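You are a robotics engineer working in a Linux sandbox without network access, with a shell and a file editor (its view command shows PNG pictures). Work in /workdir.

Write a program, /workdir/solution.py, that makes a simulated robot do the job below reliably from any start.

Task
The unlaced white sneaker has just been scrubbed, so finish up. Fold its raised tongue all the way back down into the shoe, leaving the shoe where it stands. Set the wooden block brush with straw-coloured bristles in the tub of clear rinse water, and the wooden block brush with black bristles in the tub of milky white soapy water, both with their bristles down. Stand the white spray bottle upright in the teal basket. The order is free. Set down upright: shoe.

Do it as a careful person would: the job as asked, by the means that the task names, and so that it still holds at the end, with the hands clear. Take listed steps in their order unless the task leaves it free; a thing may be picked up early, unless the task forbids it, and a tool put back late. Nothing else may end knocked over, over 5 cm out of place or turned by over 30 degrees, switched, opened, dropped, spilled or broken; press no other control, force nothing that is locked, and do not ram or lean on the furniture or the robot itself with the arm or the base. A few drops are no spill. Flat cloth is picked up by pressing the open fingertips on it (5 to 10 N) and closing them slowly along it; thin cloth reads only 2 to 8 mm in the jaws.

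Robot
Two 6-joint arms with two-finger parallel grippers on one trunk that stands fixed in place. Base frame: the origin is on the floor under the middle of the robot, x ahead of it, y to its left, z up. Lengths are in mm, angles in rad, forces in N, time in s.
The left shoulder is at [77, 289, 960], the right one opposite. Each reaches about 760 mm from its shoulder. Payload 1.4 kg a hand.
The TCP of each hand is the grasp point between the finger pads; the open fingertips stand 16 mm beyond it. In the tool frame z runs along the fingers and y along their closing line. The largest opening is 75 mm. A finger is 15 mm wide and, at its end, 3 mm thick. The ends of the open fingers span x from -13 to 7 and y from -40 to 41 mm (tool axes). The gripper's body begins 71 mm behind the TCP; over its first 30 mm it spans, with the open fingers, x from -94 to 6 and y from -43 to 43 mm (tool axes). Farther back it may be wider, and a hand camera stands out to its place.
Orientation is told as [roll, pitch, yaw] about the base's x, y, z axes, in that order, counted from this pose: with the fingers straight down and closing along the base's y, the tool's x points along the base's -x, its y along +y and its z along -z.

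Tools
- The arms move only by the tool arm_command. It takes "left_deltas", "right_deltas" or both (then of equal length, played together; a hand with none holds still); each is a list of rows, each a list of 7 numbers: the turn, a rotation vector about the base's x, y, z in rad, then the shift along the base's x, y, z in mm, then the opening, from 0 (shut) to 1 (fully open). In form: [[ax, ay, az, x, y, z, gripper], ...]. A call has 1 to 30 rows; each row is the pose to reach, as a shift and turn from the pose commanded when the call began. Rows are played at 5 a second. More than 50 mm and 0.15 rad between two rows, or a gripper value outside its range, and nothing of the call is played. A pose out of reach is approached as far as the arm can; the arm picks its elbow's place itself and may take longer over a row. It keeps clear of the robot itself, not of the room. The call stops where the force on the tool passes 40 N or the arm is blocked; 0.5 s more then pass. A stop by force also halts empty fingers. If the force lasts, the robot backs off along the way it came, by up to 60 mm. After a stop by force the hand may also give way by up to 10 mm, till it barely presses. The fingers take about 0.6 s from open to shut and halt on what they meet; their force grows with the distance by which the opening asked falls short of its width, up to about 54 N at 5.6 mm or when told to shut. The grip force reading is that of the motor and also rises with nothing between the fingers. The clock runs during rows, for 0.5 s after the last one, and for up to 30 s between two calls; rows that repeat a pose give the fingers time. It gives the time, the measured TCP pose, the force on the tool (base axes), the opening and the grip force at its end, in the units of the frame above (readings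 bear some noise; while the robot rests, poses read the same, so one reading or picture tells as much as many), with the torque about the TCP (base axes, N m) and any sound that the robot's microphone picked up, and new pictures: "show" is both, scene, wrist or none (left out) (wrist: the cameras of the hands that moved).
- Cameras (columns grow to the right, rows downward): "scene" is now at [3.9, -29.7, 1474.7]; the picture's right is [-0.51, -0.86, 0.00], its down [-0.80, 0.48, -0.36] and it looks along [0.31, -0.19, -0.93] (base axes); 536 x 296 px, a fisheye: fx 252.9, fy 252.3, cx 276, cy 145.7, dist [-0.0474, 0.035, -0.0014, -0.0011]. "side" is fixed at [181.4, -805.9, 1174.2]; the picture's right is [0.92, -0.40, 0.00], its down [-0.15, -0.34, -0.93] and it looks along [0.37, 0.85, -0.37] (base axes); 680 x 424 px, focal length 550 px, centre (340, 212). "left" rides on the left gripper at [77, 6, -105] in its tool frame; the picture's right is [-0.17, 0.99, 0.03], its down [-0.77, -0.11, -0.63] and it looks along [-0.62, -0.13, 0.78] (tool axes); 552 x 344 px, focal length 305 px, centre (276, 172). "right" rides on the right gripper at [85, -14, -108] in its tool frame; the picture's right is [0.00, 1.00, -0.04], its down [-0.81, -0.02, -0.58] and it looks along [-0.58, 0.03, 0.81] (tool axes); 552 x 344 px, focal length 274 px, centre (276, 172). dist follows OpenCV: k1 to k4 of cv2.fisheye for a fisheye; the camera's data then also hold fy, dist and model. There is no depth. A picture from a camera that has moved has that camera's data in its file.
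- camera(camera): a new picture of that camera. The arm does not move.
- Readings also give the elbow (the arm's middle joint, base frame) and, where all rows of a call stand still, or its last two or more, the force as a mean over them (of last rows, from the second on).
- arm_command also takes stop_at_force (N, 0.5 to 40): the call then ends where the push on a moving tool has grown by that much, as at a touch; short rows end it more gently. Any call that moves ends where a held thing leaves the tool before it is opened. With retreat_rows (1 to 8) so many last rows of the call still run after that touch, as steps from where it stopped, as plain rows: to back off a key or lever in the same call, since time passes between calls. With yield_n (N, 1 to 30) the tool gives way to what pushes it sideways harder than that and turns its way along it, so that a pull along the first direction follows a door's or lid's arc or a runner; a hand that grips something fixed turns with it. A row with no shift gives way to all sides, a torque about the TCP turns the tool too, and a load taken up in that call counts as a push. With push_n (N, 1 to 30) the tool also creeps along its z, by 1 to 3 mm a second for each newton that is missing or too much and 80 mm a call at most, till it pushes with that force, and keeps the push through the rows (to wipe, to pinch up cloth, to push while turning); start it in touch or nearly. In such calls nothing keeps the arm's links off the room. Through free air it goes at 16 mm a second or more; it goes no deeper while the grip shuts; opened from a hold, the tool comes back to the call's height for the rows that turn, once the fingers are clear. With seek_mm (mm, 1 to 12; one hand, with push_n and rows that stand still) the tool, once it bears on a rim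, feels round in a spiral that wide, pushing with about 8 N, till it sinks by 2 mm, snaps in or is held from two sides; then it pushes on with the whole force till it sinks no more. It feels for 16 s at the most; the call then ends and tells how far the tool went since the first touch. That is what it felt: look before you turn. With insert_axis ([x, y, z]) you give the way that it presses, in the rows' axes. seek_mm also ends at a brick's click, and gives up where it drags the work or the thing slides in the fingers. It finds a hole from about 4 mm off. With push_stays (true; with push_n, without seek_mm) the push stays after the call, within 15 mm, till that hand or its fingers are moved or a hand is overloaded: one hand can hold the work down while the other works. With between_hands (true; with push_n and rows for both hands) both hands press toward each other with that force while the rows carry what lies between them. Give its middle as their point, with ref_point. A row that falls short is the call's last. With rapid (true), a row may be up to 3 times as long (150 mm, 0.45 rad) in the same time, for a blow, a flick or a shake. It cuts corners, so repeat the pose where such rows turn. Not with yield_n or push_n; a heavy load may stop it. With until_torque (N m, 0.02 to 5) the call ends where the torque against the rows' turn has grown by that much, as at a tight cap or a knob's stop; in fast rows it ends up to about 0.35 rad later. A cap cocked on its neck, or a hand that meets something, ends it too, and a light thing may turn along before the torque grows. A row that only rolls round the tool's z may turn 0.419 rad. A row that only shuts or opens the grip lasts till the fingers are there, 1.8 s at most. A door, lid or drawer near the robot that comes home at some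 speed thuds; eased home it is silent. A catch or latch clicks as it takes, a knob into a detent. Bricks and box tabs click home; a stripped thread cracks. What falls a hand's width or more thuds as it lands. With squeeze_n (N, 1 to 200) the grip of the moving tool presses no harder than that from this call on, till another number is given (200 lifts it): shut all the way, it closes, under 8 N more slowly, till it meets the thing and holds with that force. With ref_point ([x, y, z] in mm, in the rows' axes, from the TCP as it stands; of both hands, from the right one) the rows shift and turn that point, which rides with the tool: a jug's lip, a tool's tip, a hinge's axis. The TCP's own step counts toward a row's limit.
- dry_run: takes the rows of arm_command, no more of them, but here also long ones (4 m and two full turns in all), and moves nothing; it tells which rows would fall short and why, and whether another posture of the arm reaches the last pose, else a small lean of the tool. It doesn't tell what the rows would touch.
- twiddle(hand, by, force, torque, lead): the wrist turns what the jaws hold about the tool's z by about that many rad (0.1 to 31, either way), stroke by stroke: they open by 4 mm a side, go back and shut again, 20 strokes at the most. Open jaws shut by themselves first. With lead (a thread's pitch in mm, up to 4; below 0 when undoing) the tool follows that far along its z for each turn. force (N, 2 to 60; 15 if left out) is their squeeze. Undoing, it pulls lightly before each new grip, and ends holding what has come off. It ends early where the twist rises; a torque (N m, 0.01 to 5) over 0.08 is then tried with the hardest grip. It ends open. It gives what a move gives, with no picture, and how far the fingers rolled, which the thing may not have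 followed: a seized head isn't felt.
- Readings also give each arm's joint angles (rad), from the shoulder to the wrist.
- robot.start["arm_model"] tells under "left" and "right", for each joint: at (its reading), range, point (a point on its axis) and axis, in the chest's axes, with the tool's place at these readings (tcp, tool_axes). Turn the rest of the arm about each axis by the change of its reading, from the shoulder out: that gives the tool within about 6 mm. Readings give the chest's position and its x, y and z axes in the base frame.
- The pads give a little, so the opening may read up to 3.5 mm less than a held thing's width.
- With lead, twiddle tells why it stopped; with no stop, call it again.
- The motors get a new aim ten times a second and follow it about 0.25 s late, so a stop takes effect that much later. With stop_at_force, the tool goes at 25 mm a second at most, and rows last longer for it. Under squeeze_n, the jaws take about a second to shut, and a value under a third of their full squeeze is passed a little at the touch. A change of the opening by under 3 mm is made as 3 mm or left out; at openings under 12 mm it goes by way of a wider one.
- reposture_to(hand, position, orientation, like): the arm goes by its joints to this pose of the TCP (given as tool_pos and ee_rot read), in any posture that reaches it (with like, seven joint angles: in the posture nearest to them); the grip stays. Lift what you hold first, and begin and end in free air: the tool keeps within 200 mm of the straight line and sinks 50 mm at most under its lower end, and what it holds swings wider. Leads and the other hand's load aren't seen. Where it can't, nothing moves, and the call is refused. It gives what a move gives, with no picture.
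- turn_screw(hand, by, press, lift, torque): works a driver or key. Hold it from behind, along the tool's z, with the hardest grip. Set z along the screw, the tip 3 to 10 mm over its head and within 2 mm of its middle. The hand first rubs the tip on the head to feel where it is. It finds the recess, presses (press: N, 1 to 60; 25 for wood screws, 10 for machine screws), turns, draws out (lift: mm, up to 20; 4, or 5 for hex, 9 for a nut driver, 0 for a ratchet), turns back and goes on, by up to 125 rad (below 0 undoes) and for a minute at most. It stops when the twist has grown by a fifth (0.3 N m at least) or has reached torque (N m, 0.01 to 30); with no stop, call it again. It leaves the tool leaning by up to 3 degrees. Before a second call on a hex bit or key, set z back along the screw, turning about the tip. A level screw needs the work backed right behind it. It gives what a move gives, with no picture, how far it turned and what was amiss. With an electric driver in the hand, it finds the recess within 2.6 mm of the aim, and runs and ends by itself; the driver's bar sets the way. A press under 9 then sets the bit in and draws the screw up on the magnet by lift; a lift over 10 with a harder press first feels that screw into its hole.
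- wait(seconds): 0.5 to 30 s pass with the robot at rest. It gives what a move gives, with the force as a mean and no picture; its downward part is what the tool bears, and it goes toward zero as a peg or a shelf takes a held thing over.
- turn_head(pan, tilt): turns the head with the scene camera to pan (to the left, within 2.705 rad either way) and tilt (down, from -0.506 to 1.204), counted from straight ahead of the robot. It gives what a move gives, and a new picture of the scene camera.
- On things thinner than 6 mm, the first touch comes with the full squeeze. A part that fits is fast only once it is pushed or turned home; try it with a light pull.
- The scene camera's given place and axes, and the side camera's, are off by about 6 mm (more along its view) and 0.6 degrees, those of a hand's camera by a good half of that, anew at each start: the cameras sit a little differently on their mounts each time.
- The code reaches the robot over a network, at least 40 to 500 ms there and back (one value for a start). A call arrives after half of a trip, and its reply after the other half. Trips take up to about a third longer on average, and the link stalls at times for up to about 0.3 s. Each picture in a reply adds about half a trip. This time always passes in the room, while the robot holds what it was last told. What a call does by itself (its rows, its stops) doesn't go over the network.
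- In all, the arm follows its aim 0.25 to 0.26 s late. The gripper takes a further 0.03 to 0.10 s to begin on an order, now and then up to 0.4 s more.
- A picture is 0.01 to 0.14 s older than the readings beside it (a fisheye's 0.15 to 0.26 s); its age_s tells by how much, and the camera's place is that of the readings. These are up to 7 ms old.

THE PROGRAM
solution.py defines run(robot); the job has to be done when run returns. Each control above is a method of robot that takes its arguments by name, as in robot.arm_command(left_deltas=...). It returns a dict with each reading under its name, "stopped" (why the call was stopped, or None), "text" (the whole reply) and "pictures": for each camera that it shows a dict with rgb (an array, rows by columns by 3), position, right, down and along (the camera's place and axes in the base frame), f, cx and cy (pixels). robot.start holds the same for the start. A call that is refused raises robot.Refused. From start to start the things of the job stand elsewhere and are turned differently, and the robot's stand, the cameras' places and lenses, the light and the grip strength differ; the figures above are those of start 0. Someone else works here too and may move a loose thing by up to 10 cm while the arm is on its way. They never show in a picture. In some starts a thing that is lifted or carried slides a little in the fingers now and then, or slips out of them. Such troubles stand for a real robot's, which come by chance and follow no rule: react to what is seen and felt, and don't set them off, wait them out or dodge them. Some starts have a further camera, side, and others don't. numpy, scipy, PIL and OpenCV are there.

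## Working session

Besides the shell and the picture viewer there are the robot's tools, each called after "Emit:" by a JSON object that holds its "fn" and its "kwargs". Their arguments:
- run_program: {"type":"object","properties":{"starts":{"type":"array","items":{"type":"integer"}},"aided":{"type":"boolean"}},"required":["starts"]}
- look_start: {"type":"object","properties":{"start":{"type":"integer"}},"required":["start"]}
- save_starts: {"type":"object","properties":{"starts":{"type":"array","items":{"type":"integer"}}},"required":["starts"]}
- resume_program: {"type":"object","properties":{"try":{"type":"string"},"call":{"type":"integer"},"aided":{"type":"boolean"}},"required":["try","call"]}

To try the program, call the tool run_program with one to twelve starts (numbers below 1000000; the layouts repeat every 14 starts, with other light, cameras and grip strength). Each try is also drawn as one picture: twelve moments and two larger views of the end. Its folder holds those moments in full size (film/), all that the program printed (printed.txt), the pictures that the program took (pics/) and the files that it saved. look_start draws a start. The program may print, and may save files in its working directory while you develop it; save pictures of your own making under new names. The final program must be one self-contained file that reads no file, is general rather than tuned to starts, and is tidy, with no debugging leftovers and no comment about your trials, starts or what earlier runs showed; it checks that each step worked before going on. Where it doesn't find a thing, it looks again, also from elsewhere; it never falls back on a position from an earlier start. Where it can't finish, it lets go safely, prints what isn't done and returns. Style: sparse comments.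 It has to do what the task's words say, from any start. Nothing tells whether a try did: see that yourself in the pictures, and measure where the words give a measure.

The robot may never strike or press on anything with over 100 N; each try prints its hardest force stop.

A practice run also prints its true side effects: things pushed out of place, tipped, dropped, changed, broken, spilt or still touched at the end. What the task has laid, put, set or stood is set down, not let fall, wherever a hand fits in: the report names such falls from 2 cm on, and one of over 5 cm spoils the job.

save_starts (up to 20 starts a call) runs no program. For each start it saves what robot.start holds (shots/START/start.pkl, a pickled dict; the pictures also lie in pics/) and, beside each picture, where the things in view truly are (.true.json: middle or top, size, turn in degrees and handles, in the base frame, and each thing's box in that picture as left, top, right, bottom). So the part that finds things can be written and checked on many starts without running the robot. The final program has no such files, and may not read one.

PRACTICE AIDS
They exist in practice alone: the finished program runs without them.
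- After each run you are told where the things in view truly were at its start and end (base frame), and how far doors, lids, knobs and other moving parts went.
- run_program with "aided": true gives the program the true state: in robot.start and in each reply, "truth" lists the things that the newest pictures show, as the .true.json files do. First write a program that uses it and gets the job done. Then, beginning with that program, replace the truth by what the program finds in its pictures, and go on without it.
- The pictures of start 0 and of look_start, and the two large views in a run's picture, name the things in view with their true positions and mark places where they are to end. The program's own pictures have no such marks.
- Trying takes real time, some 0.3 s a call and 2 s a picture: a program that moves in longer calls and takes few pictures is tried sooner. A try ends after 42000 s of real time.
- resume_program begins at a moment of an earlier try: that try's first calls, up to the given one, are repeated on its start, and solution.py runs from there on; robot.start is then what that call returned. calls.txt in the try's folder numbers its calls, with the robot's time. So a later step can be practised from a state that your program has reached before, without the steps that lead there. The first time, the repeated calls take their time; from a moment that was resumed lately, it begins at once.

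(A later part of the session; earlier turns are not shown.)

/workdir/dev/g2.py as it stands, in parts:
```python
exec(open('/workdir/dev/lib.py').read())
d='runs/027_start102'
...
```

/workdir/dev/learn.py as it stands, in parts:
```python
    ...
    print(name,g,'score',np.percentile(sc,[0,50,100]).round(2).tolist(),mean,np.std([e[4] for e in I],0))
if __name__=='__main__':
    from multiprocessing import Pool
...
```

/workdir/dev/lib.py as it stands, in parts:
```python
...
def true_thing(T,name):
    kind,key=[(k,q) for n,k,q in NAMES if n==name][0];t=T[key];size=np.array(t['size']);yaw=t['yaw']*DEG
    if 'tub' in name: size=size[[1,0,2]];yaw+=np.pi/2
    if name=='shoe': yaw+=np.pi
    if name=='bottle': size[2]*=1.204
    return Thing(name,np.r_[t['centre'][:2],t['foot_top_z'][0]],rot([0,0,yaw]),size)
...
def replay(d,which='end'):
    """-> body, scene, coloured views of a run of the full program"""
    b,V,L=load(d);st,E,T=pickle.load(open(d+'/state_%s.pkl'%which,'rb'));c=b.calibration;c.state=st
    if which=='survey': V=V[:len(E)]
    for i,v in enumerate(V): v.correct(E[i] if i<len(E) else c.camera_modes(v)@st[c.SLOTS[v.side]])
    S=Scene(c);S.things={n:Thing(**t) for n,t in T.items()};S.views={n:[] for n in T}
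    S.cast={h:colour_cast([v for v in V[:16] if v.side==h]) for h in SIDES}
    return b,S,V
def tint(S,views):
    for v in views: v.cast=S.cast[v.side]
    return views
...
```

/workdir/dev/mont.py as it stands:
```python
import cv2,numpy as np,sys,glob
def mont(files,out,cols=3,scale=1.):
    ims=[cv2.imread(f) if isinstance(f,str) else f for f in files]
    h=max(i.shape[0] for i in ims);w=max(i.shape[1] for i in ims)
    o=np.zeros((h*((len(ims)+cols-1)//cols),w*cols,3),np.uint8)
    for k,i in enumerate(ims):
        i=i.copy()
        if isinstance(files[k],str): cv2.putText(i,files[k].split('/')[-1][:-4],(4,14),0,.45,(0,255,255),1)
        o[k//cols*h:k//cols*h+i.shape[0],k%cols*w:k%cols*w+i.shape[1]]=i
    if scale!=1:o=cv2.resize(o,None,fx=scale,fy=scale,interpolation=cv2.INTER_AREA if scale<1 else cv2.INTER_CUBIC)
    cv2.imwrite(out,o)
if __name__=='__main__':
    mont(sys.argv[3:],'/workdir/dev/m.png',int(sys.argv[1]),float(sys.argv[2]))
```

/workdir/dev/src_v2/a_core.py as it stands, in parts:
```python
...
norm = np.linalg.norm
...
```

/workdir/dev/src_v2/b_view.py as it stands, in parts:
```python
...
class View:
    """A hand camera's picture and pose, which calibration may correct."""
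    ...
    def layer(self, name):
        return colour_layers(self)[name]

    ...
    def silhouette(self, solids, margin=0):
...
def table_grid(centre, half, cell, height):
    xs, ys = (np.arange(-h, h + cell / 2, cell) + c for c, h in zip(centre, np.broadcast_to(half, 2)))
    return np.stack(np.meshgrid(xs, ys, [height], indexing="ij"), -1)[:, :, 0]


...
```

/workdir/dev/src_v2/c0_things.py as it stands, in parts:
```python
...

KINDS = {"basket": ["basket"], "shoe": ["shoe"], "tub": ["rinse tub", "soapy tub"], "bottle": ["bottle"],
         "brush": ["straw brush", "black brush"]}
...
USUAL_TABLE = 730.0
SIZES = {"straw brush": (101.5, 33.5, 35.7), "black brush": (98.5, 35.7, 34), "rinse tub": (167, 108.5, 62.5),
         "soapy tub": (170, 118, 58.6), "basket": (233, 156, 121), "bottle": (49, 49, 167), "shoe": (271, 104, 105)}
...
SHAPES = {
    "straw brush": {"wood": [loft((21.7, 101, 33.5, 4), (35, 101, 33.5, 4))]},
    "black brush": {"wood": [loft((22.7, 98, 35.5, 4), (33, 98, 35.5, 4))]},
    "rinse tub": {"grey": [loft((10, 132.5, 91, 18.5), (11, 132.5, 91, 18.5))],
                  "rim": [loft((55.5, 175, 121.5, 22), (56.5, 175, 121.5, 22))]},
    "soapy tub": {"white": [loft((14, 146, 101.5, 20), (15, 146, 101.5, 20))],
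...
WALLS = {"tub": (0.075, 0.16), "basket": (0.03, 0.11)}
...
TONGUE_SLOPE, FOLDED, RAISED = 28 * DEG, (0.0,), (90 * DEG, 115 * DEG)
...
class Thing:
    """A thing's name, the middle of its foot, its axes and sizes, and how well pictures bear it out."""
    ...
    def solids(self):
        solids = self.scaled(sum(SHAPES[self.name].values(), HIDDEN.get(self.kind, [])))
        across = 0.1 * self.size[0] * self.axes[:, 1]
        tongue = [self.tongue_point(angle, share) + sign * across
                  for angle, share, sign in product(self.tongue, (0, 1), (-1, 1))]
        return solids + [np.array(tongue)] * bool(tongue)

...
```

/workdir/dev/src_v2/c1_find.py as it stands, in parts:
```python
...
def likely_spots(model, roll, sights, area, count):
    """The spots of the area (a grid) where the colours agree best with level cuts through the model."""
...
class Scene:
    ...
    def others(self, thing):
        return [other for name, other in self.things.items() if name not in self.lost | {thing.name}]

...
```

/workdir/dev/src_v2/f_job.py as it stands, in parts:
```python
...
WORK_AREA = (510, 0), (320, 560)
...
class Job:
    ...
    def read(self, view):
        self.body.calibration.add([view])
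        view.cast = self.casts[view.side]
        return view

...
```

View /workdir/dev/q212.png

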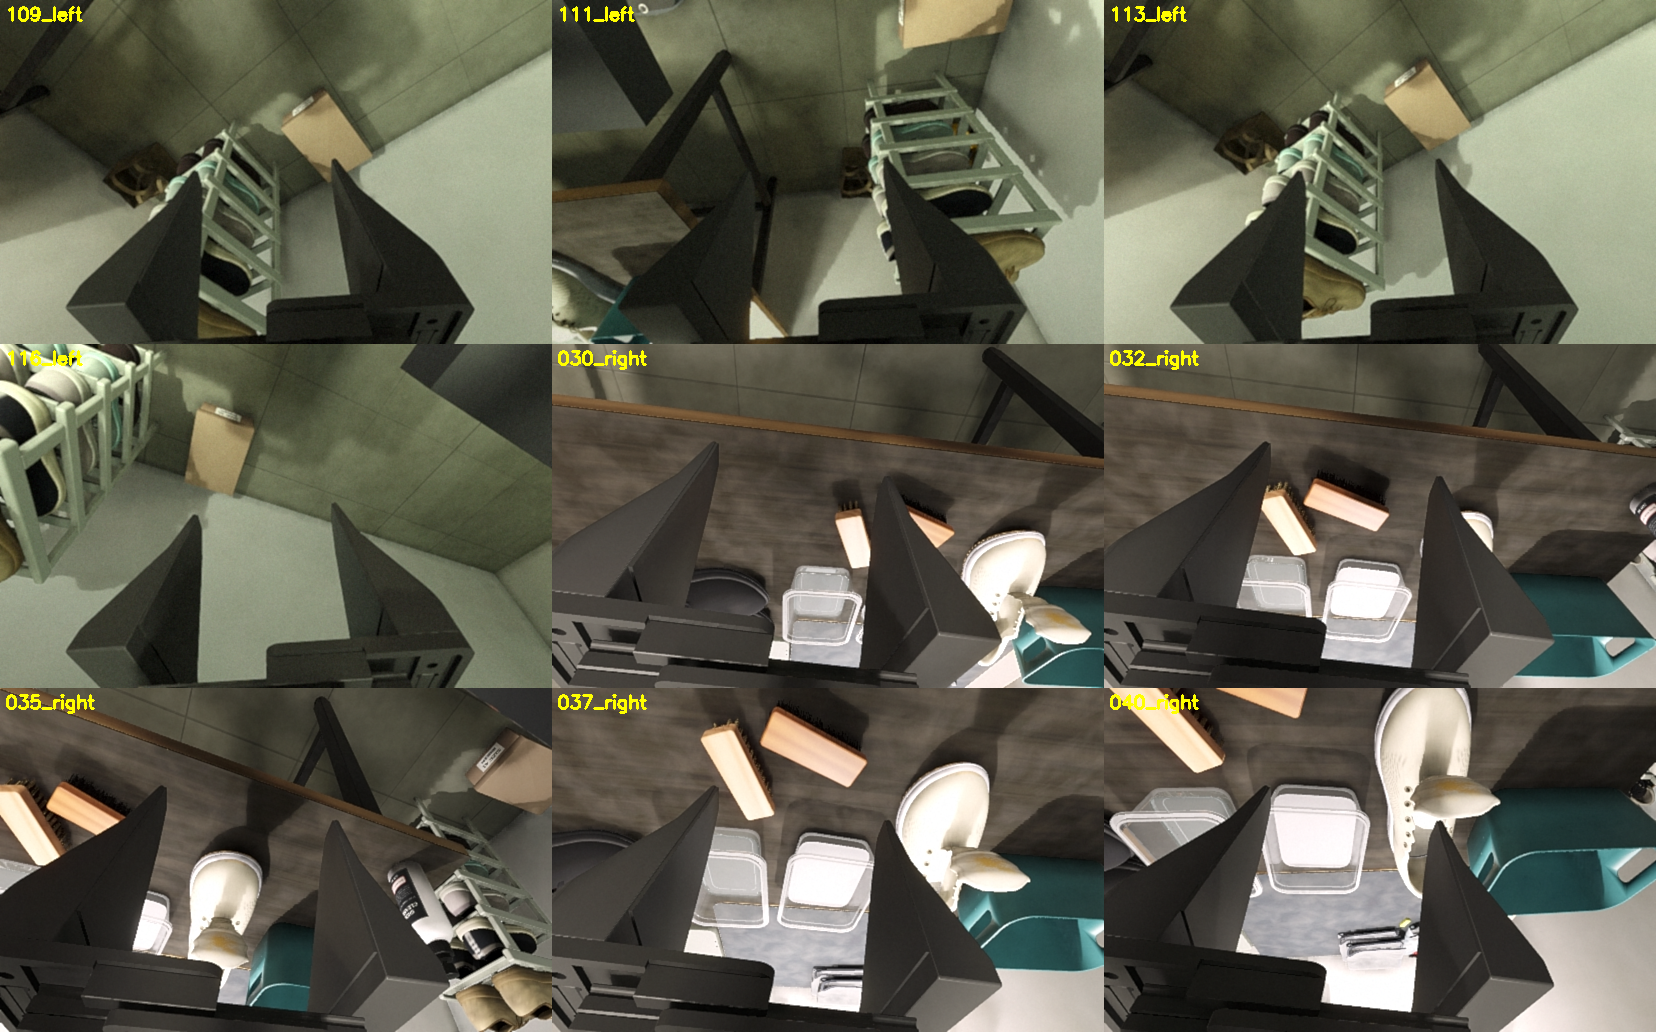

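```bash
cd /workdir && ls runs/*/state_survey.pkl | wc -l; ls runs/*/log.pkl | wc -l; ls runs/*/log.pkl | sed 's/runs.//; s/.log.pkl//' | tr '\n' ' '; grep -n "def inset" -A8 src/b_view.py; grep -n "look\|def layer" -A1 src/b_view.py | head -80; sed -n '/^class View/,/def slopes/p' src/b_view.py
```

```text
68
90
003_start0 003_start9 004_start0 004_start1 004_start5 004_start9 005_start1 006_start0 006_start2 006_start3 006_start4 006_start5 006_start6 007_start10 007_start11 007_start12 007_start13 007_start7 007_start8 007_start9 008_start0 008_start11 008_start12 008_start6 009_start1 010_start4 010_start9 011_start0 011_start2 011_start3 012_start0 012_start2 012_start3 013_start0 013_start2 013_start3 015_start101 015_start102 015_start104 015_start105 015_start106 016_start100 016_start101 016_start103 016_start105 016_start106 016_start107 016_start108 016_start109 016_start110 016_start111 016_start112 016_start113 017_start114 017_start115 017_start120 018_start129 018_start130 018_start131 018_start134 018_start136 018_start137 020_start205 021_start103 021_start104 021_start105 021_start106 021_start129 021_start130 021_start2 021_start205 021_start4 021_start9 022_start100 022_start103 022_start106 022_start108 022_start111 022_start129 023_start108 024_start108 025_start108 026_start108 027_start100 027_start102 027_start107 027_start112 029_start212 029_start218 029_start221 304:    def inset(self, spots):
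305-        """How far spots lie inside that part of the table top whose grain has been matched."""
306-        points = []
307-        for i, j, rays_i, rays_j in self.links:
308-            hits, baseline = self.on_table(self.views[i], rays_i), norm(self.views[i].origin - self.views[j].origin)
309-            points.append(hits[norm(hits - self.on_table(self.views[j], rays_j), axis=1) < min(baseline / 60, 2)])
310-        ways = np.array([heading(yaw) for yaw in np.arange(0, 360, 5) * DEG]).T
311-        return (np.percentile(np.vstack(points) @ ways, 99.6, axis=0) - spots @ ways).min(1)
312-
19:    """A picture's colours. A cue drops at the edge of a thing of that colour; a look (up to 1) tells where it is."""
20-    logs = np.log(cv2.GaussianBlur(np.float32(view.rgb), (0, 0), 0.7) + 10)
--
35:            "white cue": white, "white look": ramp(grade, 0.4, 0.75) * ramp(hue, 0.4, 0.2),
36:            "grey cue": white, "grey look": ramp(grade, 0.1, 0.3) * ramp(hue, 0.2, 0.1),
37:            "rim cue": white, "rim look": ramp(light - opened(light, 13), 0.05, 0.3) * bright,
38:            "dark cue": -white, "dark look": 1 - bright,
39:            "teal cue": 2 * (g - r), "teal look": ramp(green - red, 0.12, 0.3),
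40:            "wood cue": (2.3 * r - 1.6 * b) * (1 - 0.6 * rough), "wood look": warm * (1 - rough) - rough,
41:            "bristle cue": level * rough, "bristle look": rough}
42-
--
61:    def layer(self, name):
62-        return colour_layers(self)[name]
class View:
    """A hand camera's picture and pose, which calibration may correct."""

    def __init__(self, picture, side, tool):
        self.side, self.tool = side, tool
        self.rgb, self.cast = np.asarray(picture["rgb"], np.uint8), None
        self.focal, self.middle = picture["f"], np.array([picture["cx"], picture["cy"]]) - 0.5
        self.given_axes = np.array([picture[key] for key in ("right", "down", "along")], float).T
        self.given_origin = np.array(picture["position"], float)
        self.clear = np.ones(self.rgb.shape[:2], np.uint8)
        self.correct(np.zeros(6))

    @property
    def logs(self):
        return np.log(np.float32(self.rgb) + 10)

    @lru_cache(maxsize=80)
    def layer(self, name):
        return colour_layers(self)[name]

    def correct(self, error):
        self.error = error
        self.axes, self.origin = rot(error[:3]) @ self.given_axes, self.given_origin + error[3:]

    def project(self, points):
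        local = (points - self.origin) @ self.axes
        return local[..., :2] * self.focal / np.maximum(local[..., 2:], 5) + self.middle

    def sample(self, image, points):
        """The image's values at an array (rows x columns x 3) of points in the room."""
        return pick(image, self.project(points))

    def silhouette(self, solids, margin=0):
        mask = np.zeros(self.clear.shape, np.uint8)
        for solid in solids:
            ahead = solid[(solid - self.origin) @ self.axes[:, 2] > 15]
            if len(ahead) > 2:
                hull = cv2.convexHull(np.round(self.project(ahead)).astype(np.int32))
                cv2.fillConvexPoly(mask, hull, 1)
                if margin:
                    cv2.polylines(mask, [hull], True, 1, 2 * margin)
        return mask > 0

    def outline(self, solids, spacing=4):
        """Points round the solids' joint silhouette: as blends of their corners, and outward normals."""
        corners = self.project(np.vstack(solids))
        ends = np.cumsum([0] + [len(solid) for solid in solids])
        hulls = [a + cv2.convexHull(corners[a:b].astype(np.float32), returnPoints=False).ravel()
                 for a, b in zip(ends, ends[1:])]
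        sides = [corners[np.roll(hull, -1)] - corners[hull] for hull in hulls]
        outward = [side[:, ::-1] * [1, -1] / (norm(side, axis=1)[:, None] + 1e-9) for side in sides]
        blends, normals, unit = [], [], np.eye(len(corners))
        for hull, side, normal in zip(hulls, sides, outward):
            marks = np.r_[0, np.cumsum(norm(side, axis=1))]
            stops = np.arange(1, marks[-1], max(spacing, marks[-1] / 200))
            share, index = np.modf(np.interp(stops, marks, np.arange(len(marks))))
            index, share = index.astype(int) % len(hull), share[:, None]
            blend = unit[hull[index]] * (1 - share) + unit[np.roll(hull, -1)[index]] * share
            beyond = blend @ corners + normal[index]
            free = np.all([(beyond @ n.T - (corners[h] * n).sum(1)).max(1) > 0 for h, n in zip(hulls, outward)], 0)
            blends.append(blend[free])
            normals.append(normal[index][free])
        return np.vstack(blends), np.vstack(normals)

    def slopes(self, cue, blur):
```

```bash
cd /workdir && sed -n 130,482p dev/solution_v2.py
```

```text
# ---------------------------------------------------------------- pictures

def finger_solids(width):
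    """The two fingers as convex solids (their corners), in the tool frame."""
    tip, knee = [(7, 0, 13.5), (7, 2.3, 13.5), (-5, 0, 14)], [(7, 0, -13), (7, 7, -13), (-26, 0, -13)]
    root = [(7, 0, -49), (7, 22, -49), (-54, 0, -49)]
    return [(np.array(part) + [0, width / 2, 0]) * [1, sign, 1]
            for part, sign in product((tip + knee, knee + root), (-1, 1))]


def hand_solids(width):
    roots = [np.array(list(product((7, -94), sign * (width / 2 + np.array([0, 24])), (-48, -71))))
             for sign in (-1, 1)]
    return finger_solids(width) + roots + [np.array(list(product((7, -94), (-60, 60), (-64, -90))))]


@lru_cache(maxsize=1)
def colour_layers(view):
    """A picture's colours. A cue drops at the edge of a thing of that colour; a look (up to 1) tells where it is."""
    logs = np.log(cv2.GaussianBlur(np.float32(view.rgb), (0, 0), 0.7) + 10)
    red, green, blue = np.moveaxis(logs - view.cast, 2, 0)
    burnt = ramp(logs[..., 0], np.log(250), np.log(260))
    red = red + burnt * np.maximum(1.7 * green - 0.7 * blue - red, 0)
    light = (red + green + blue) / 3
    r, g, b, white = map(np.exp, (red, green, blue, light))
    level = cv2.GaussianBlur(white, (0, 0), 3)
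    low, high = np.percentile(light[view.clear > 0], (20, 95))
    ripple = closed(blue, 7) - opened(blue, 7)
    ripple -= np.median(ripple)
    rough = ramp(opened(closed(np.maximum(ripple, low - light - 0.2), 5), 11), 0.1, 0.4)
    grade, hue = (red - low) / (high - low), red - blue
    bright = ramp(grade, 0.25, 0.6)
    warm = np.maximum(bright * (0.25 + 0.75 * ramp(hue, 0.07, 0.22)), ramp(hue, 0.45, 0.7))
    return {"light": light, "level": level, "warmth": 2.3 * red - 1.6 * blue, "ripple": ripple,
            "white cue": white, "white look": ramp(grade, 0.4, 0.75) * ramp(hue, 0.4, 0.2),
            "grey cue": white, "grey look": ramp(grade, 0.1, 0.3) * ramp(hue, 0.2, 0.1),
            "rim cue": white, "rim look": ramp(light - opened(light, 13), 0.05, 0.3) * bright,
            "dark cue": -white, "dark look": 1 - bright,
            "teal cue": 2 * (g - r), "teal look": ramp(green - red, 0.12, 0.3),
            "wood cue": (2.3 * r - 1.6 * b) * (1 - 0.6 * rough), "wood look": warm * (1 - rough) - rough,
            "bristle cue": level * rough, "bristle look": rough}


class View:
    """A hand camera's picture and pose, which calibration may correct."""

    def __init__(self, picture, side, tool):
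        self.side, self.tool = side, tool
        self.rgb, self.cast = np.asarray(picture["rgb"], np.uint8), None
        self.focal, self.middle = picture["f"], np.array([picture["cx"], picture["cy"]]) - 0.5
        self.given_axes = np.array([picture[key] for key in ("right", "down", "along")], float).T
        self.given_origin = np.array(picture["position"], float)
        self.clear = np.ones(self.rgb.shape[:2], np.uint8)
        self.correct(np.zeros(6))

    @property
    def logs(self):
        return np.log(np.float32(self.rgb) + 10)

    @lru_cache(maxsize=80)
    def layer(self, name):
        return colour_layers(self)[name]

    def correct(self, error):
        self.error = error
        self.axes, self.origin = rot(error[:3]) @ self.given_axes, self.given_origin + error[3:]

    def project(self, points):
        local = (points - self.origin) @ self.axes
        return local[..., :2] * self.focal / np.maximum(local[..., 2:], 5) + self.middle

    def sample(self, image, points):
        """The image's values at an array (rows x columns x 3) of points in the room."""
        return pick(image, self.project(points))

    def silhouette(self, solids, margin=0):
        mask = np.zeros(self.clear.shape, np.uint8)
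        for solid in solids:
            ahead = solid[(solid - self.origin) @ self.axes[:, 2] > 15]
            if len(ahead) > 2:
                hull = cv2.convexHull(np.round(self.project(ahead)).astype(np.int32))
                cv2.fillConvexPoly(mask, hull, 1)
                if margin:
                    cv2.polylines(mask, [hull], True, 1, 2 * margin)
        return mask > 0

    def outline(self, solids, spacing=4):
        """Points round the solids' joint silhouette: as blends of their corners, and outward normals."""
        corners = self.project(np.vstack(solids))
        ends = np.cumsum([0] + [len(solid) for solid in solids])
        hulls = [a + cv2.convexHull(corners[a:b].astype(np.float32), returnPoints=False).ravel()
                 for a, b in zip(ends, ends[1:])]
        sides = [corners[np.roll(hull, -1)] - corners[hull] for hull in hulls]
        outward = [side[:, ::-1] * [1, -1] / (norm(side, axis=1)[:, None] + 1e-9) for side in sides]
        blends, normals, unit = [], [], np.eye(len(corners))
        for hull, side, normal in zip(hulls, sides, outward):
            marks = np.r_[0, np.cumsum(norm(side, axis=1))]
            stops = np.arange(1, marks[-1], max(spacing, marks[-1] / 200))
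            share, index = np.modf(np.interp(stops, marks, np.arange(len(marks))))
            index, share = index.astype(int) % len(hull), share[:, None]
            blend = unit[hull[index]] * (1 - share) + unit[np.roll(hull, -1)[index]] * share
            beyond = blend @ corners + normal[index]
            free = np.all([(beyond @ n.T - (corners[h] * n).sum(1)).max(1) > 0 for h, n in zip(hulls, outward)], 0)
            blends.append(blend[free])
            normals.append(normal[index][free])
        return np.vstack(blends), np.vstack(normals)

    def slopes(self, cue, blur):
        """The cue's gradient, at most 1 long however strong an edge is."""
        smooth = cv2.GaussianBlur(self.layer(cue + " cue"), (0, 0), blur)
        slopes = np.dstack(np.gradient(smooth)[::-1]) * np.float32(2.5 * blur)
        return slopes / np.hypot(norm(slopes, axis=2), 0.35 * self.layer("level"))[..., None]

    def edges(self, cue, pixels, normals, reach):
        """Where the cue drops most along each normal within reach (pixels), and by how much."""
        steps = np.arange(-int(reach) - 2, int(reach) + 3)
        across = pixels[:, None] + normals[:, None] * steps[:, None]
        profile, level = pick(self.layer(cue + " cue"), across), pick(self.layer("level"), pixels[:, None])
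        drop = (profile[:, :-2] - profile[:, 2:]) / np.maximum(level, 1)
        before, here, after = drop[:, :-2], drop[:, 1:-1], drop[:, 2:]
        merit = np.tanh(here / 0.6) * np.exp(-(steps[2:-2] / reach) ** 2) * (here >= np.maximum(before, after))
        best = np.arange(len(pixels)), merit.argmax(1)
        between = (after - before)[best] / np.maximum(2 * (2 * here - before - after)[best], 1e-3)
        return steps[2:-2][best[1]] + np.clip(between, -0.5, 0.5), here[best] * (merit[best] > 0)


def ramp(values, low, high):
    return np.clip((values - low) / (high - low), 0, 1).astype(np.float32)


def disc(size):
    return cv2.getStructuringElement(cv2.MORPH_ELLIPSE, (size, size))


def opened(image, size):
    return cv2.morphologyEx(image, cv2.MORPH_OPEN, disc(size))


def closed(image, size):
    return -opened(-image, size)


def colour_cast(views):
    """A camera's tint, from what is bright in its pictures but not burnt out."""
    pixels = np.vstack([view.logs[view.clear > 0][::7] for view in views])
    pixels = pixels[pixels.max(1) < np.log(255)]
    pixels = pixels[pixels.min(1) > np.percentile(pixels.min(1), 85)]
    return np.median(pixels - pixels.mean(1, keepdims=True), 0)


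def pick(image, pixels):
    return cv2.remap(image, pixels.astype(np.float32), None, cv2.INTER_LINEAR)


def fit_outline(shape, count, sights, reaches):
    """Fits a shape to edges in pictures; gives its values and the share of its outline that is borne out.

    shape(values) gives convex solids by the cue that marks them; its values are in units of their spread.
    sights are views with masks of where the shape may show; reaches (mm) narrow the search step by step.
    """
    values, found, sought = np.zeros(count), 0, 0
    for reach in reaches:
        parts, nudged = shape(values), [shape(values + 0.02 * step) for step in np.eye(count)]
        normal, pull, found, sought = np.eye(count), -values, 0, 0
        for cue, solids in parts.items():
            corners = np.array([np.vstack(part[cue]) for part in [parts] + nudged])
            for view, clear in sights:
                blend, normals = view.outline(solids)
                pixels = view.project(blend @ corners)
                seen = pick(clear, pixels[:1])[0] > 0 if len(blend) else []
                if not np.any(seen):
                    continue
                pixels, normals = pixels[:, seen], normals[seen]
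                scale = view.focal / norm(corners[0].mean(0) - view.origin)
                span = max(reach * scale, 2.5)
                miss, drop = view.edges(cue, pixels[0], normals, span)
                trust = np.clip(drop / 0.15 - 0.4, 0, 1) / (1 + (1.6 * miss / span) ** 4)
                slope = ((pixels[1:] - pixels[0]) * normals).sum(2) / 0.02
                weighted = slope * trust / (0.5 * (span ** 2 + 4) * (1 + len(miss) / 40))
                normal, pull = normal + weighted @ slope.T, pull + weighted @ miss
                found, sought = found + trust.sum(), sought + len(trust)
        values = values + np.linalg.solve(normal, pull)
    return values, found / (sought + 10)


def table_grid(centre, half, cell, height):
    xs, ys = (np.arange(-h, h + cell / 2, cell) + c for c, h in zip(centre, np.broadcast_to(half, 2)))
    return np.stack(np.meshgrid(xs, ys, [height], indexing="ij"), -1)[:, :, 0]


class Calibration:
    """Finds the table's height and the arms' reading errors by matching the table's grain.

    The state is that height and, for each arm, its 10 error modes and its camera's turn and shift.
    """

    VIEW_NOISE = np.r_[[0.16 * DEG] * 3, [0.9] * 3]
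    SLOTS = {"left": slice(1, 17), "right": slice(17, 33)}

    def __init__(self, chains):
        self.chains = chains
        self.views, self.links = [], []
        self.expected = np.r_[chains["left"].base[2] - 230, np.tile(4 * np.eye(16)[6], 2)]
        self.state = self.expected.copy()

    @property
    def table(self):
        return self.state[0]

    def tool_error(self, side, point, axes):
        return self.chains[side].error_modes(point, axes) @ self.state[self.SLOTS[side]][:10]

    def true_pose(self, side, point, axes):
        error = self.tool_error(side, point, axes)
        return point + error[3:], rot(error[:3]) @ axes

    def reading_for(self, side, point, axes):
        pose = point, axes
        for _ in range(2):
            error = self.tool_error(side, *pose)
            pose = point - error[3:], rot(-error[:3]) @ axes
        return pose

    def camera_modes(self, view):
        """The camera's error as a linear function of the arm's state."""
        point, axes = view.tool
        modes = np.c_[self.chains[view.side].error_modes(point, axes), np.zeros((6, 6))]
        modes[3:] += np.cross(modes[:3].T, view.given_origin - point).T
        modes[:3, 10:13], modes[3:, 13:] = 0.3 * DEG * axes, axes
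        return modes

    def find_mount(self, views):
        """The camera's shift on its bracket, from where the open fingers show in its pictures."""
        view, (point, axes) = copy(views[0]), views[0].tool
        dark = -np.mean([other.logs.sum(2) for other in views], 0)
        view.layer = {"dark cue": dark, "level": np.ones_like(dark)}.get
        clear = (~view.silhouette([point + hand_solids(OPENING)[-1] @ axes.T], 30)).astype(np.uint8)
        shift, score = fit_outline(lambda v: {"dark": [point + (s - 4 * v) @ axes.T for s in finger_solids(OPENING)]},
                                   3, [(view, clear)], (10, 8, 6, 4, 3, 2, 1, 1))
        if score > 0.6:
            self.expected[self.SLOTS[view.side]][13:] = 4 * shift

    def features(self, view):
        """Features of the picture as laid flat on the table: rays (camera axes) and descriptors."""
        cell = 1.5
        grid = table_grid((580, -100), (400, 600), cell, self.table)
        near = norm(grid - view.origin, axis=-1) < 2.4 * (view.origin[2] - self.table)
        seen = view.sample(view.clear, grid) * near
        left, top, width, height = cv2.boundingRect(seen)
        if min(width, height) < 30:
            return None
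        window = np.s_[top:top + height, left:left + width]
        grid, seen = grid[window], np.float32(seen[window])
        grey = view.sample(view.logs.mean(2), grid)
        fine, coarse = (cv2.GaussianBlur(grey * seen, (0, 0), s) / (cv2.GaussianBlur(seen, (0, 0), s) + 1e-3)
                        for s in (0.8, 12))
        image = (128 + 120 * np.tanh(4 * (fine - coarse) * seen)).astype(np.uint8)
        sift = cv2.SIFT_create(2000, contrastThreshold=0.01)
        found = sift.detect(image, cv2.erode(seen, np.ones((9, 9))).astype(np.uint8))
        upright = list({k.pt: cv2.KeyPoint(*k.pt, k.size, 0, 0, k.octave) for k in found}.values())
        if len(upright) < 12:
            return None
        keys, descriptors = sift.compute(image, upright)
        points = grid[0, 0] + np.array([(k.pt[1], k.pt[0], 0) for k in keys]) * cell
        return (points - view.origin) @ view.axes, np.uint8(descriptors)

    def on_table(self, view, rays):
        rays = rays @ view.axes.T
        return view.origin + rays * (self.table - view.origin[2]) / rays[:, 2:]

    def match(self, one, other, gate):
        a, b = (self.on_table(view, view.features[0])[:, :2] for view in (one, other))
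        close = np.uint8(cdist(a, b) < gate)
        pairs = cv2.BFMatcher().knnMatch(np.float32(one.features[1]), np.float32(other.features[1]), 2, close)
        pairs = np.array([(p[0].queryIdx, p[0].trainIdx) for p in pairs
                          if len(p) == 2 and p[0].distance < 0.72 * p[1].distance])
        if len(pairs) < 12:
            return
        _, flat = cv2.findHomography(a[pairs[:, 0]], b[pairs[:, 1]], cv2.RANSAC, 2.5)
        if flat is not None and flat.sum() >= 12:
            pairs = pairs[flat.ravel() > 0]
            pairs = pairs[::1 + len(pairs) // 80]
            self.links.append((self.views.index(one), self.views.index(other),
                               one.features[0][pairs[:, 0]], other.features[0][pairs[:, 1]]))

    def add(self, views, gate=20):
        for view in views:
            view.correct(self.camera_modes(view) @ self.state[self.SLOTS[view.side]])
            view.features = self.features(view)
            earlier = [other for other in self.views if other.features]
            self.views.append(view)
            if view.features:
                for other in sorted(earlier, key=lambda v: norm(v.origin - view.origin))[:9]:
                    self.match(view, other, gate)
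        self.solve(gate)

    def begin(self, views):
        for side in SIDES:
            self.find_mount([view for view in views if view.side == side])
        for gate in (130, 25):
            self.views, self.links = [], []
            self.add(views, gate)

    def inset(self, spots):
        """How far spots lie inside that part of the table top whose grain has been matched."""
        points = []
        for i, j, rays_i, rays_j in self.links:
            hits, baseline = self.on_table(self.views[i], rays_i), norm(self.views[i].origin - self.views[j].origin)
            points.append(hits[norm(hits - self.on_table(self.views[j], rays_j), axis=1) < min(baseline / 60, 2)])
        ways = np.array([heading(yaw) for yaw in np.arange(0, 360, 5) * DEG]).T
        return (np.percentile(np.vstack(points) @ ways, 99.6, axis=0) - spots @ ways).min(1)

    def link_terms(self, i, j, rays_i, rays_j):
        """Mismatch of matched points, as an angle in 1/400 rad, and its slope (table, two views)."""
        views = self.views[i], self.views[j]
        hits = [self.on_table(view, rays) for view, rays in zip(views, (rays_i, rays_j))]
        gap = (hits[0] - hits[1])[:, :2]
        height = (views[0].origin[2] + views[1].origin[2]) / 2 - self.table
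        blocks = []
        for view, hit, sign in zip(views, hits, (1, -1)):
            ray = hit - view.origin
            shift = sign * (np.eye(2, 3) - (ray[:, :2] / ray[:, 2:])[:, :, None] * UP)
            blocks += [np.cross(ray[:, None], shift), shift - gap[:, :, None] * UP / (2 * height)]
        slope = np.concatenate([-(blocks[1] + blocks[3])[:, :, 2:]] + blocks, 2)
        return gap * 400 / height, slope * 400 / height

    def solve(self, gate):
        count = len(self.state)
        prior = np.zeros((6 * len(self.views), count + 6 * len(self.views)))
        for i, view in enumerate(self.views):
            prior[6 * i:6 * i + 6, self.SLOTS[view.side]] = -self.camera_modes(view)
        prior[:, count:] = np.eye(len(prior))
        prior /= np.tile(self.VIEW_NOISE, len(self.views))[:, None]
        expected = np.r_[self.expected, np.zeros(len(prior))]
        damping = np.r_[0, np.ones(count - 1), np.zeros(len(prior))]
        for tolerance in np.r_[np.geomspace(gate / 3, 1.2, 10), 1.2, 1.2]:
            values = np.hstack([self.state] + [view.error for view in self.views])
            normal = prior.T @ prior + np.diag(damping + 1e-4)
            pull = prior.T @ prior @ values + damping * (values - expected)
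            for i, j, *rays in self.links:
                gap, slope = self.link_terms(i, j, *rays)
                weight = 0.5 / (1 + (gap ** 2).sum(1) / tolerance ** 2)
                weighted = (slope * weight[:, None, None]).reshape(-1, 13)
                slots = np.r_[0, count + 6 * i + np.arange(6), count + 6 * j + np.arange(6)]
                normal[np.ix_(slots, slots)] += weighted.T @ slope.reshape(-1, 13)
                pull[slots] += weighted.T @ gap.ravel()
            values -= np.linalg.solve(normal, pull)
            self.state = values[:count]
            for view, error in zip(self.views, values[count:].reshape(-1, 6)):
                view.correct(error)


# ---------------------------------------------------------------- things
```

```bash
cd /workdir && cat > dev/r1.py <<'E'
exec(open('/workdir/dev/lib.py').read())
from multiprocessing import Pool
def one(d):
    try:
        b,S,V=replay(d,'survey')
    except Exception as e: return d,repr(e)
    V=tint(S,V[:16])
    if len(V)<16: return d,'few'
    T=V[0].truth
    if not T: return d,'no truth'
    known=dict(S.things);S.things={}
    area=table_grid(*WORK_AREA,4,S.table);out=[]
    for names in KINDS.values():
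        for name in names:
            model=Thing(name,np.zeros(3),np.eye(3),np.array(SIZES[name])*S.table/USUAL_TABLE,RAISED*(name=='shoe'))
            masks=[solid for other in S.others(model) for solid in other.solids() if other.kind not in WALLS or SHAPES[other.name].keys()&SHAPES[name].keys()]
            free=[(v,v.clear&~v.silhouette(masks)) for v in V]
            t=true_thing(T,name)
            sp=np.array(list(likely_spots(model,0,free,area,14)))
            dd=norm(sp[:,:2]-t.foot[:2],axis=1);ok=np.flatnonzero(dd<11*(2+model.size[1]/30))
            out.append('%s %s(%d)'%(name[:6],ok[0]+1 if len(ok) else 'X',dd[ok[0]] if len(ok) else dd.min()))
        for name in names:
            if name in known: S.things[name]=known[name]
    View.layer.cache_clear()
    return d,'  '.join(out)
if __name__=='__main__':
    ds={}
    for p in sorted(glob.glob('/workdir/runs/*/state_survey.pkl')):
        d=os.path.dirname(p)
        if d.split('/')[-1]>='015': ds[d.split('start')[-1]]=d
    with Pool(2) as P:
        for d,o in P.imap(one,ds.values()): print(d.split('/')[-1],o,flush=True)
E
export OMP_NUM_THREADS=1 OPENBLAS_NUM_THREADS=1; time python3 dev/r1.py
```

```text
027_start100 basket 1(12)  shoe 4(28)  rinse  7(49)  soapy  2(38)  bottle 1(3)  straw  5(5)  black  1(1)
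016_start101 basket 1(27)  shoe 2(17)  rinse  1(6)  soapy  1(8)  bottle 1(3)  straw  2(1)  black  1(3)
027_start102 basket 1(8)  shoe 1(7)  rinse  1(9)  soapy  2(15)  bottle 1(8)  straw  2(5)  black  1(8)
022_start103 basket 1(3)  shoe 3(20)  rinse  1(10)  soapy  2(7)  bottle 1(3)  straw  1(2)  black  2(3)
021_start104 basket 1(4)  shoe 1(2)  rinse  1(8)  soapy  2(3)  bottle 1(3)  straw  1(2)  black  2(2)
021_start105 basket 1(58)  shoe 1(56)  rinse  1(6)  soapy  2(6)  bottle 1(1)  straw  1(3)  black  2(3)
022_start106 basket 1(55)  shoe 2(22)  rinse  2(1)  soapy  1(6)  bottle 1(1)  straw  1(2)  black  2(3)
027_start107 basket 1(14)  shoe 3(22)  rinse  1(3)  soapy  2(32)  bottle 1(1)  straw  1(1)  black  2(4)
026_start108 basket 1(53)  shoe 1(26)  rinse  1(7)  soapy  2(2)  bottle 1(2)  straw  1(2)  black  2(20)
016_start109 basket 1(31)  shoe 2(8)  rinse  2(11)  soapy  1(7)  bottle 1(1)  straw  2(2)  black  1(1)
016_start110 basket 1(5)  shoe 3(37)  rinse  1(5)  soapy  2(9)  bottle 2(6)  straw  1(7)  black  2(4)
022_start111 basket 1(6)  shoe 2(16)  rinse  1(2)  soapy  1(6)  bottle 1(1)  straw  2(4)  black  1(2)
027_start112 basket 1(26)  shoe 2(53)  rinse  1(14)  soapy  2(14)  bottle 1(6)  straw  1(7)  black  1(6)
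016_start113 basket 1(1)  shoe 2(4)  rinse  1(13)  soapy  1(4)  bottle 1(3)  straw  1(4)  black  2(2)
017_start114 basket 1(15)  shoe X(63)  rinse  4(27)  soapy  2(35)  bottle 1(1)  straw  2(5)  black  1(4)
017_start115 basket 1(27)  shoe 2(18)  rinse  1(6)  soapy  1(8)  bottle 1(3)  straw  2(3)  black  1(3)
017_start120 basket 1(46)  shoe 2(22)  rinse  2(5)  soapy  1(2)  bottle 1(1)  straw  1(2)  black  2(1)
022_start129 basket 1(27)  shoe 2(24)  rinse  1(6)  soapy  1(8)  bottle 1(3)  straw  2(3)  black  1(3)
021_start130 basket 1(2)  shoe 2(24)  rinse  1(4)  soapy  2(11)  bottle 1(3)  straw  1(2)  black  2(0)
018_start131 basket 1(7)  shoe 3(5)  rinse  2(14)  soapy  1(7)  bottle 1(3)  straw  1(2)  black  1(3)
018_start134 basket 1(45)  shoe 2(21)  rinse  2(5)  soapy  1(2)  bottle 1(1)  straw  2(2)  black  1(1)
018_start136 basket 1(29)  shoe 5(22)  rinse  1(7)  soapy  2(3)  bottle 1(3)  straw  2(7)  black  1(5)
018_start137 basket 1(36)  shoe 1(8)  rinse  2(21)  soapy  1(3)  bottle 1(1)  straw  2(3)  black  1(1)
021_start205 basket 1(16)  shoe 4(16)  rinse  1(25)  soapy  2(33)  bottle 1(1)  straw  1(1)  black  2(2)
021_start2 basket 1(7)  shoe 1(51)  rinse  4(8)  soapy  2(9)  bottle 1(1)  straw  2(8)  black  1(1)
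021_start4 basket 1(4)  shoe 1(21)  rinse  1(4)  soapy  2(11)  bottle 1(1)  straw  1(2)  black  2(4)
021_start9 basket 1(14)  shoe 2(18)  rinse  1(3)  soapy  2(35)  bottle 1(1)  straw  1(1)  black  2(4)
029_start212 basket 1(16)  shoe 1(40)  rinse  1(29)  soapy  2(26)  bottle 1(1)  straw  4(5)  black  1(1)
029_start218 basket 1(51)  shoe 2(22)  rinse  2(5)  soapy  1(2)  bottle 1(1)  straw  1(2)  black  1(1)
029_start221 basket 1(39)  shoe 3(43)  rinse  3(7)  soapy  1(7)  bottle 1(3)  straw  1(2)  black  1(1)
real	1m5.464s
user	2m6.844s
sys	0m1.153s
```

```bash
cd /workdir && for d in runs/01[6-8]* runs/02[0-79]*; do [ -f $d/dbg.txt ] && grep -v "^   #" $d/dbg.txt | grep -B1 "^  load\|MISHAP the .*\(tub\|basket\) is not" | grep "shows" | sed "s|^|${d#runs/}|"; done | sed 's/rinse tub/rinse/; s/soapy tub/soapy/' | sort -k4 -n | head -30; grep camera runs/028_start218/calls.txt | tail -n +17 | tr '\n' ';'; ls runs/028_start218/pics | grep png | tail -n +21 | tr '\n' ' '; echo; cat runs/028_start218/printed.txt; ls runs/028_start221/pics | grep png | tail -n +21 | tr '\n' ' '; cat runs/028_start221/printed.txt
python3 dev/mont.py 6 0.5 $(ls runs/028_start218/pics/*right.png | tail -n +10) && cp dev/m.png dev/q218.png;  python3 dev/mont.py 6 0.5 $(ls runs/028_start221/pics/*right.png | tail -n +10) && cp dev/m.png dev/q221.png
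```

```text
025_start108  shows soapy 0.15 [ 6.7 -7.   0.1] -10.81
021_start205  shows basket 0.44 [5.4 0.3 0.2] -0.09
016_start110  shows basket 0.48 [0.5 0.1 0. ] -0.00
017_start114  shows basket 0.48 [ 6.  -0.6  0.1] -0.23
020_start205  shows basket 0.48 [1.2 0.2 0.1] -0.80
022_start103  shows basket 0.51 [ 2.4  2.2 -0.8] -0.44
016_start103  shows basket 0.52 [ 2.4  1.5 -1. ] -0.40
021_start103  shows basket 0.54 [ 2.3  2.7 -0.8] -0.59
016_start109  shows rinse 0.57 [1.  3.5 1.2] -3.95
022_start100  shows basket 0.58 [ 6.5 -1.1  0.9] -0.84
016_start109  shows basket 0.59 [ 0.5  1.4 -0.3] -2.15
027_start100  shows basket 0.60 [ 7.3 -2.2  1.1] -0.68
016_start100  shows basket 0.61 [16.9  1.5  2.4] 1.37
021_start2  shows basket 0.61 [19.1  1.4  2.1] 0.67
016_start111  shows basket 0.62 [ 5.9  4.  -2.4] -1.11
016_start111  shows rinse 0.62 [-5.1 -0.5 -0.8] 0.08
016_start112  shows basket 0.64 [-2.1  3.2 -0.2] 1.30
017_start114  shows rinse 0.64 [ 4.4  4.  -0.2] -0.65
021_start104  shows rinse 0.64 [-12.5  -0.4  -1.3] 0.10
022_start111  shows basket 0.64 [ 6.2  4.4 -2.3] -1.18
017_start120  shows basket 0.65 [-0.2  1.2 -0.1] 0.20
029_start212  shows basket 0.65 [6.2 0.7 0.2] -0.14
016_start105  shows basket 0.66 [-0.1  1.  -0.2] 0.38
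021_start4  shows rinse 0.66 [-1.1  1.1 -0.4] 0.24
018_start137  shows rinse 0.67 [2.7 2.1 0.3] -0.06
020_start205  shows rinse 0.67 [ 1.6  0.  -2.5] 0.00
022_start111  shows rinse 0.67 [-5.9 -0.7 -0.9] 0.10
027_start112  shows basket 0.67 [-0.6  2.6 -1. ] -0.27
018_start134  shows basket 0.68 [-0.1  1.3 -0. ] 0.04
021_start105  shows basket 0.68 [ 0.2  1.4 -0.4] 0.61
40 114.5 s camera;42 118.5 s camera;44 124.3 s camera;46 128.1 s camera;48 131.6 s camera;51 139.5 s camera;68 169.8 s camera;70 173.6 s camera;73 181.3 s camera;80 198.8 s camera;83 211.3 s camera;85 217.1 s camera;87 221.4 s camera;89 231.3 s camera;92 236.2 s camera;95 240.9 s camera;98 250.1 s camera;112 276.5 s camera;114 280.2 s camera;116 285.2 s camera;118 292.7 s camera;121 297.5 s camera;124 302.3 s camera;127 311.9 s camera;130 322.6 s camera;143 348.6 s camera;145 353.8 s camera;147 358.9 s camera;149 364.0 s camera;151 371.3 s camera;153 382.7 s camera;156 389.5 s camera;158 394.1 s camera;160 398.7 s camera;162 402.5 s camera;164 409.0 s camera;166 428.4 s camera;169 433.4 s camera;172 438.2 s camera;175 447.0 s camera;187 469.1 s camera;190 478.8 s camera;192 482.9 s camera;195 496.1 s camera;197 500.9 s camera;199 505.1 s camera;052_left.png 055_left.png 057_left.png 060_left.png 063_left.png 067_left.png 087_left.png 089_left.png 093_left.png 102_left.png 106_right.png 108_right.png 110_right.png 113_right.png 116_right.png 119_right.png 123_right.png 139_right.png 141_right.png 143_right.png 146_right.png 149_right.png 152_right.png 156_right.png 159_right.png 174_right.png 176_right.png 178_right.png 180_right.png 183_right.png 185_right.png 188_right.png 191_right.png 193_right.png 195_right.png 197_right.png 200_right.png 203_right.png 206_right.png 209_right.png 222_right.png 226_left.png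 228_left.png 231_right.png 233_right.png 236_right.png 
Setback: the soapy tub is not where it was.
Setback: the black brush is not where it was.
050_left.png 053_left.png 056_left.png 058_left.png 062_left.png 066_left.png 086_left.png 088_left.png 092_left.png 101_left.png 105_right.png 107_right.png 110_right.png 112_right.png 116_right.png 118_right.png 122_right.png 124_right.png 140_right.png 142_right.png 145_right.png 147_right.png 149_right.png 152_right.png 155_right.png 158_right.png 162_right.png 177_right.png 179_right.png 181_right.png 184_right.png 186_right.png 189_right.png 192_right.png 208_right.png 212_left.png 214_left.png 217_right.png 220_right.png 222_right.png Setback: the rinse tub is not where it was.
```

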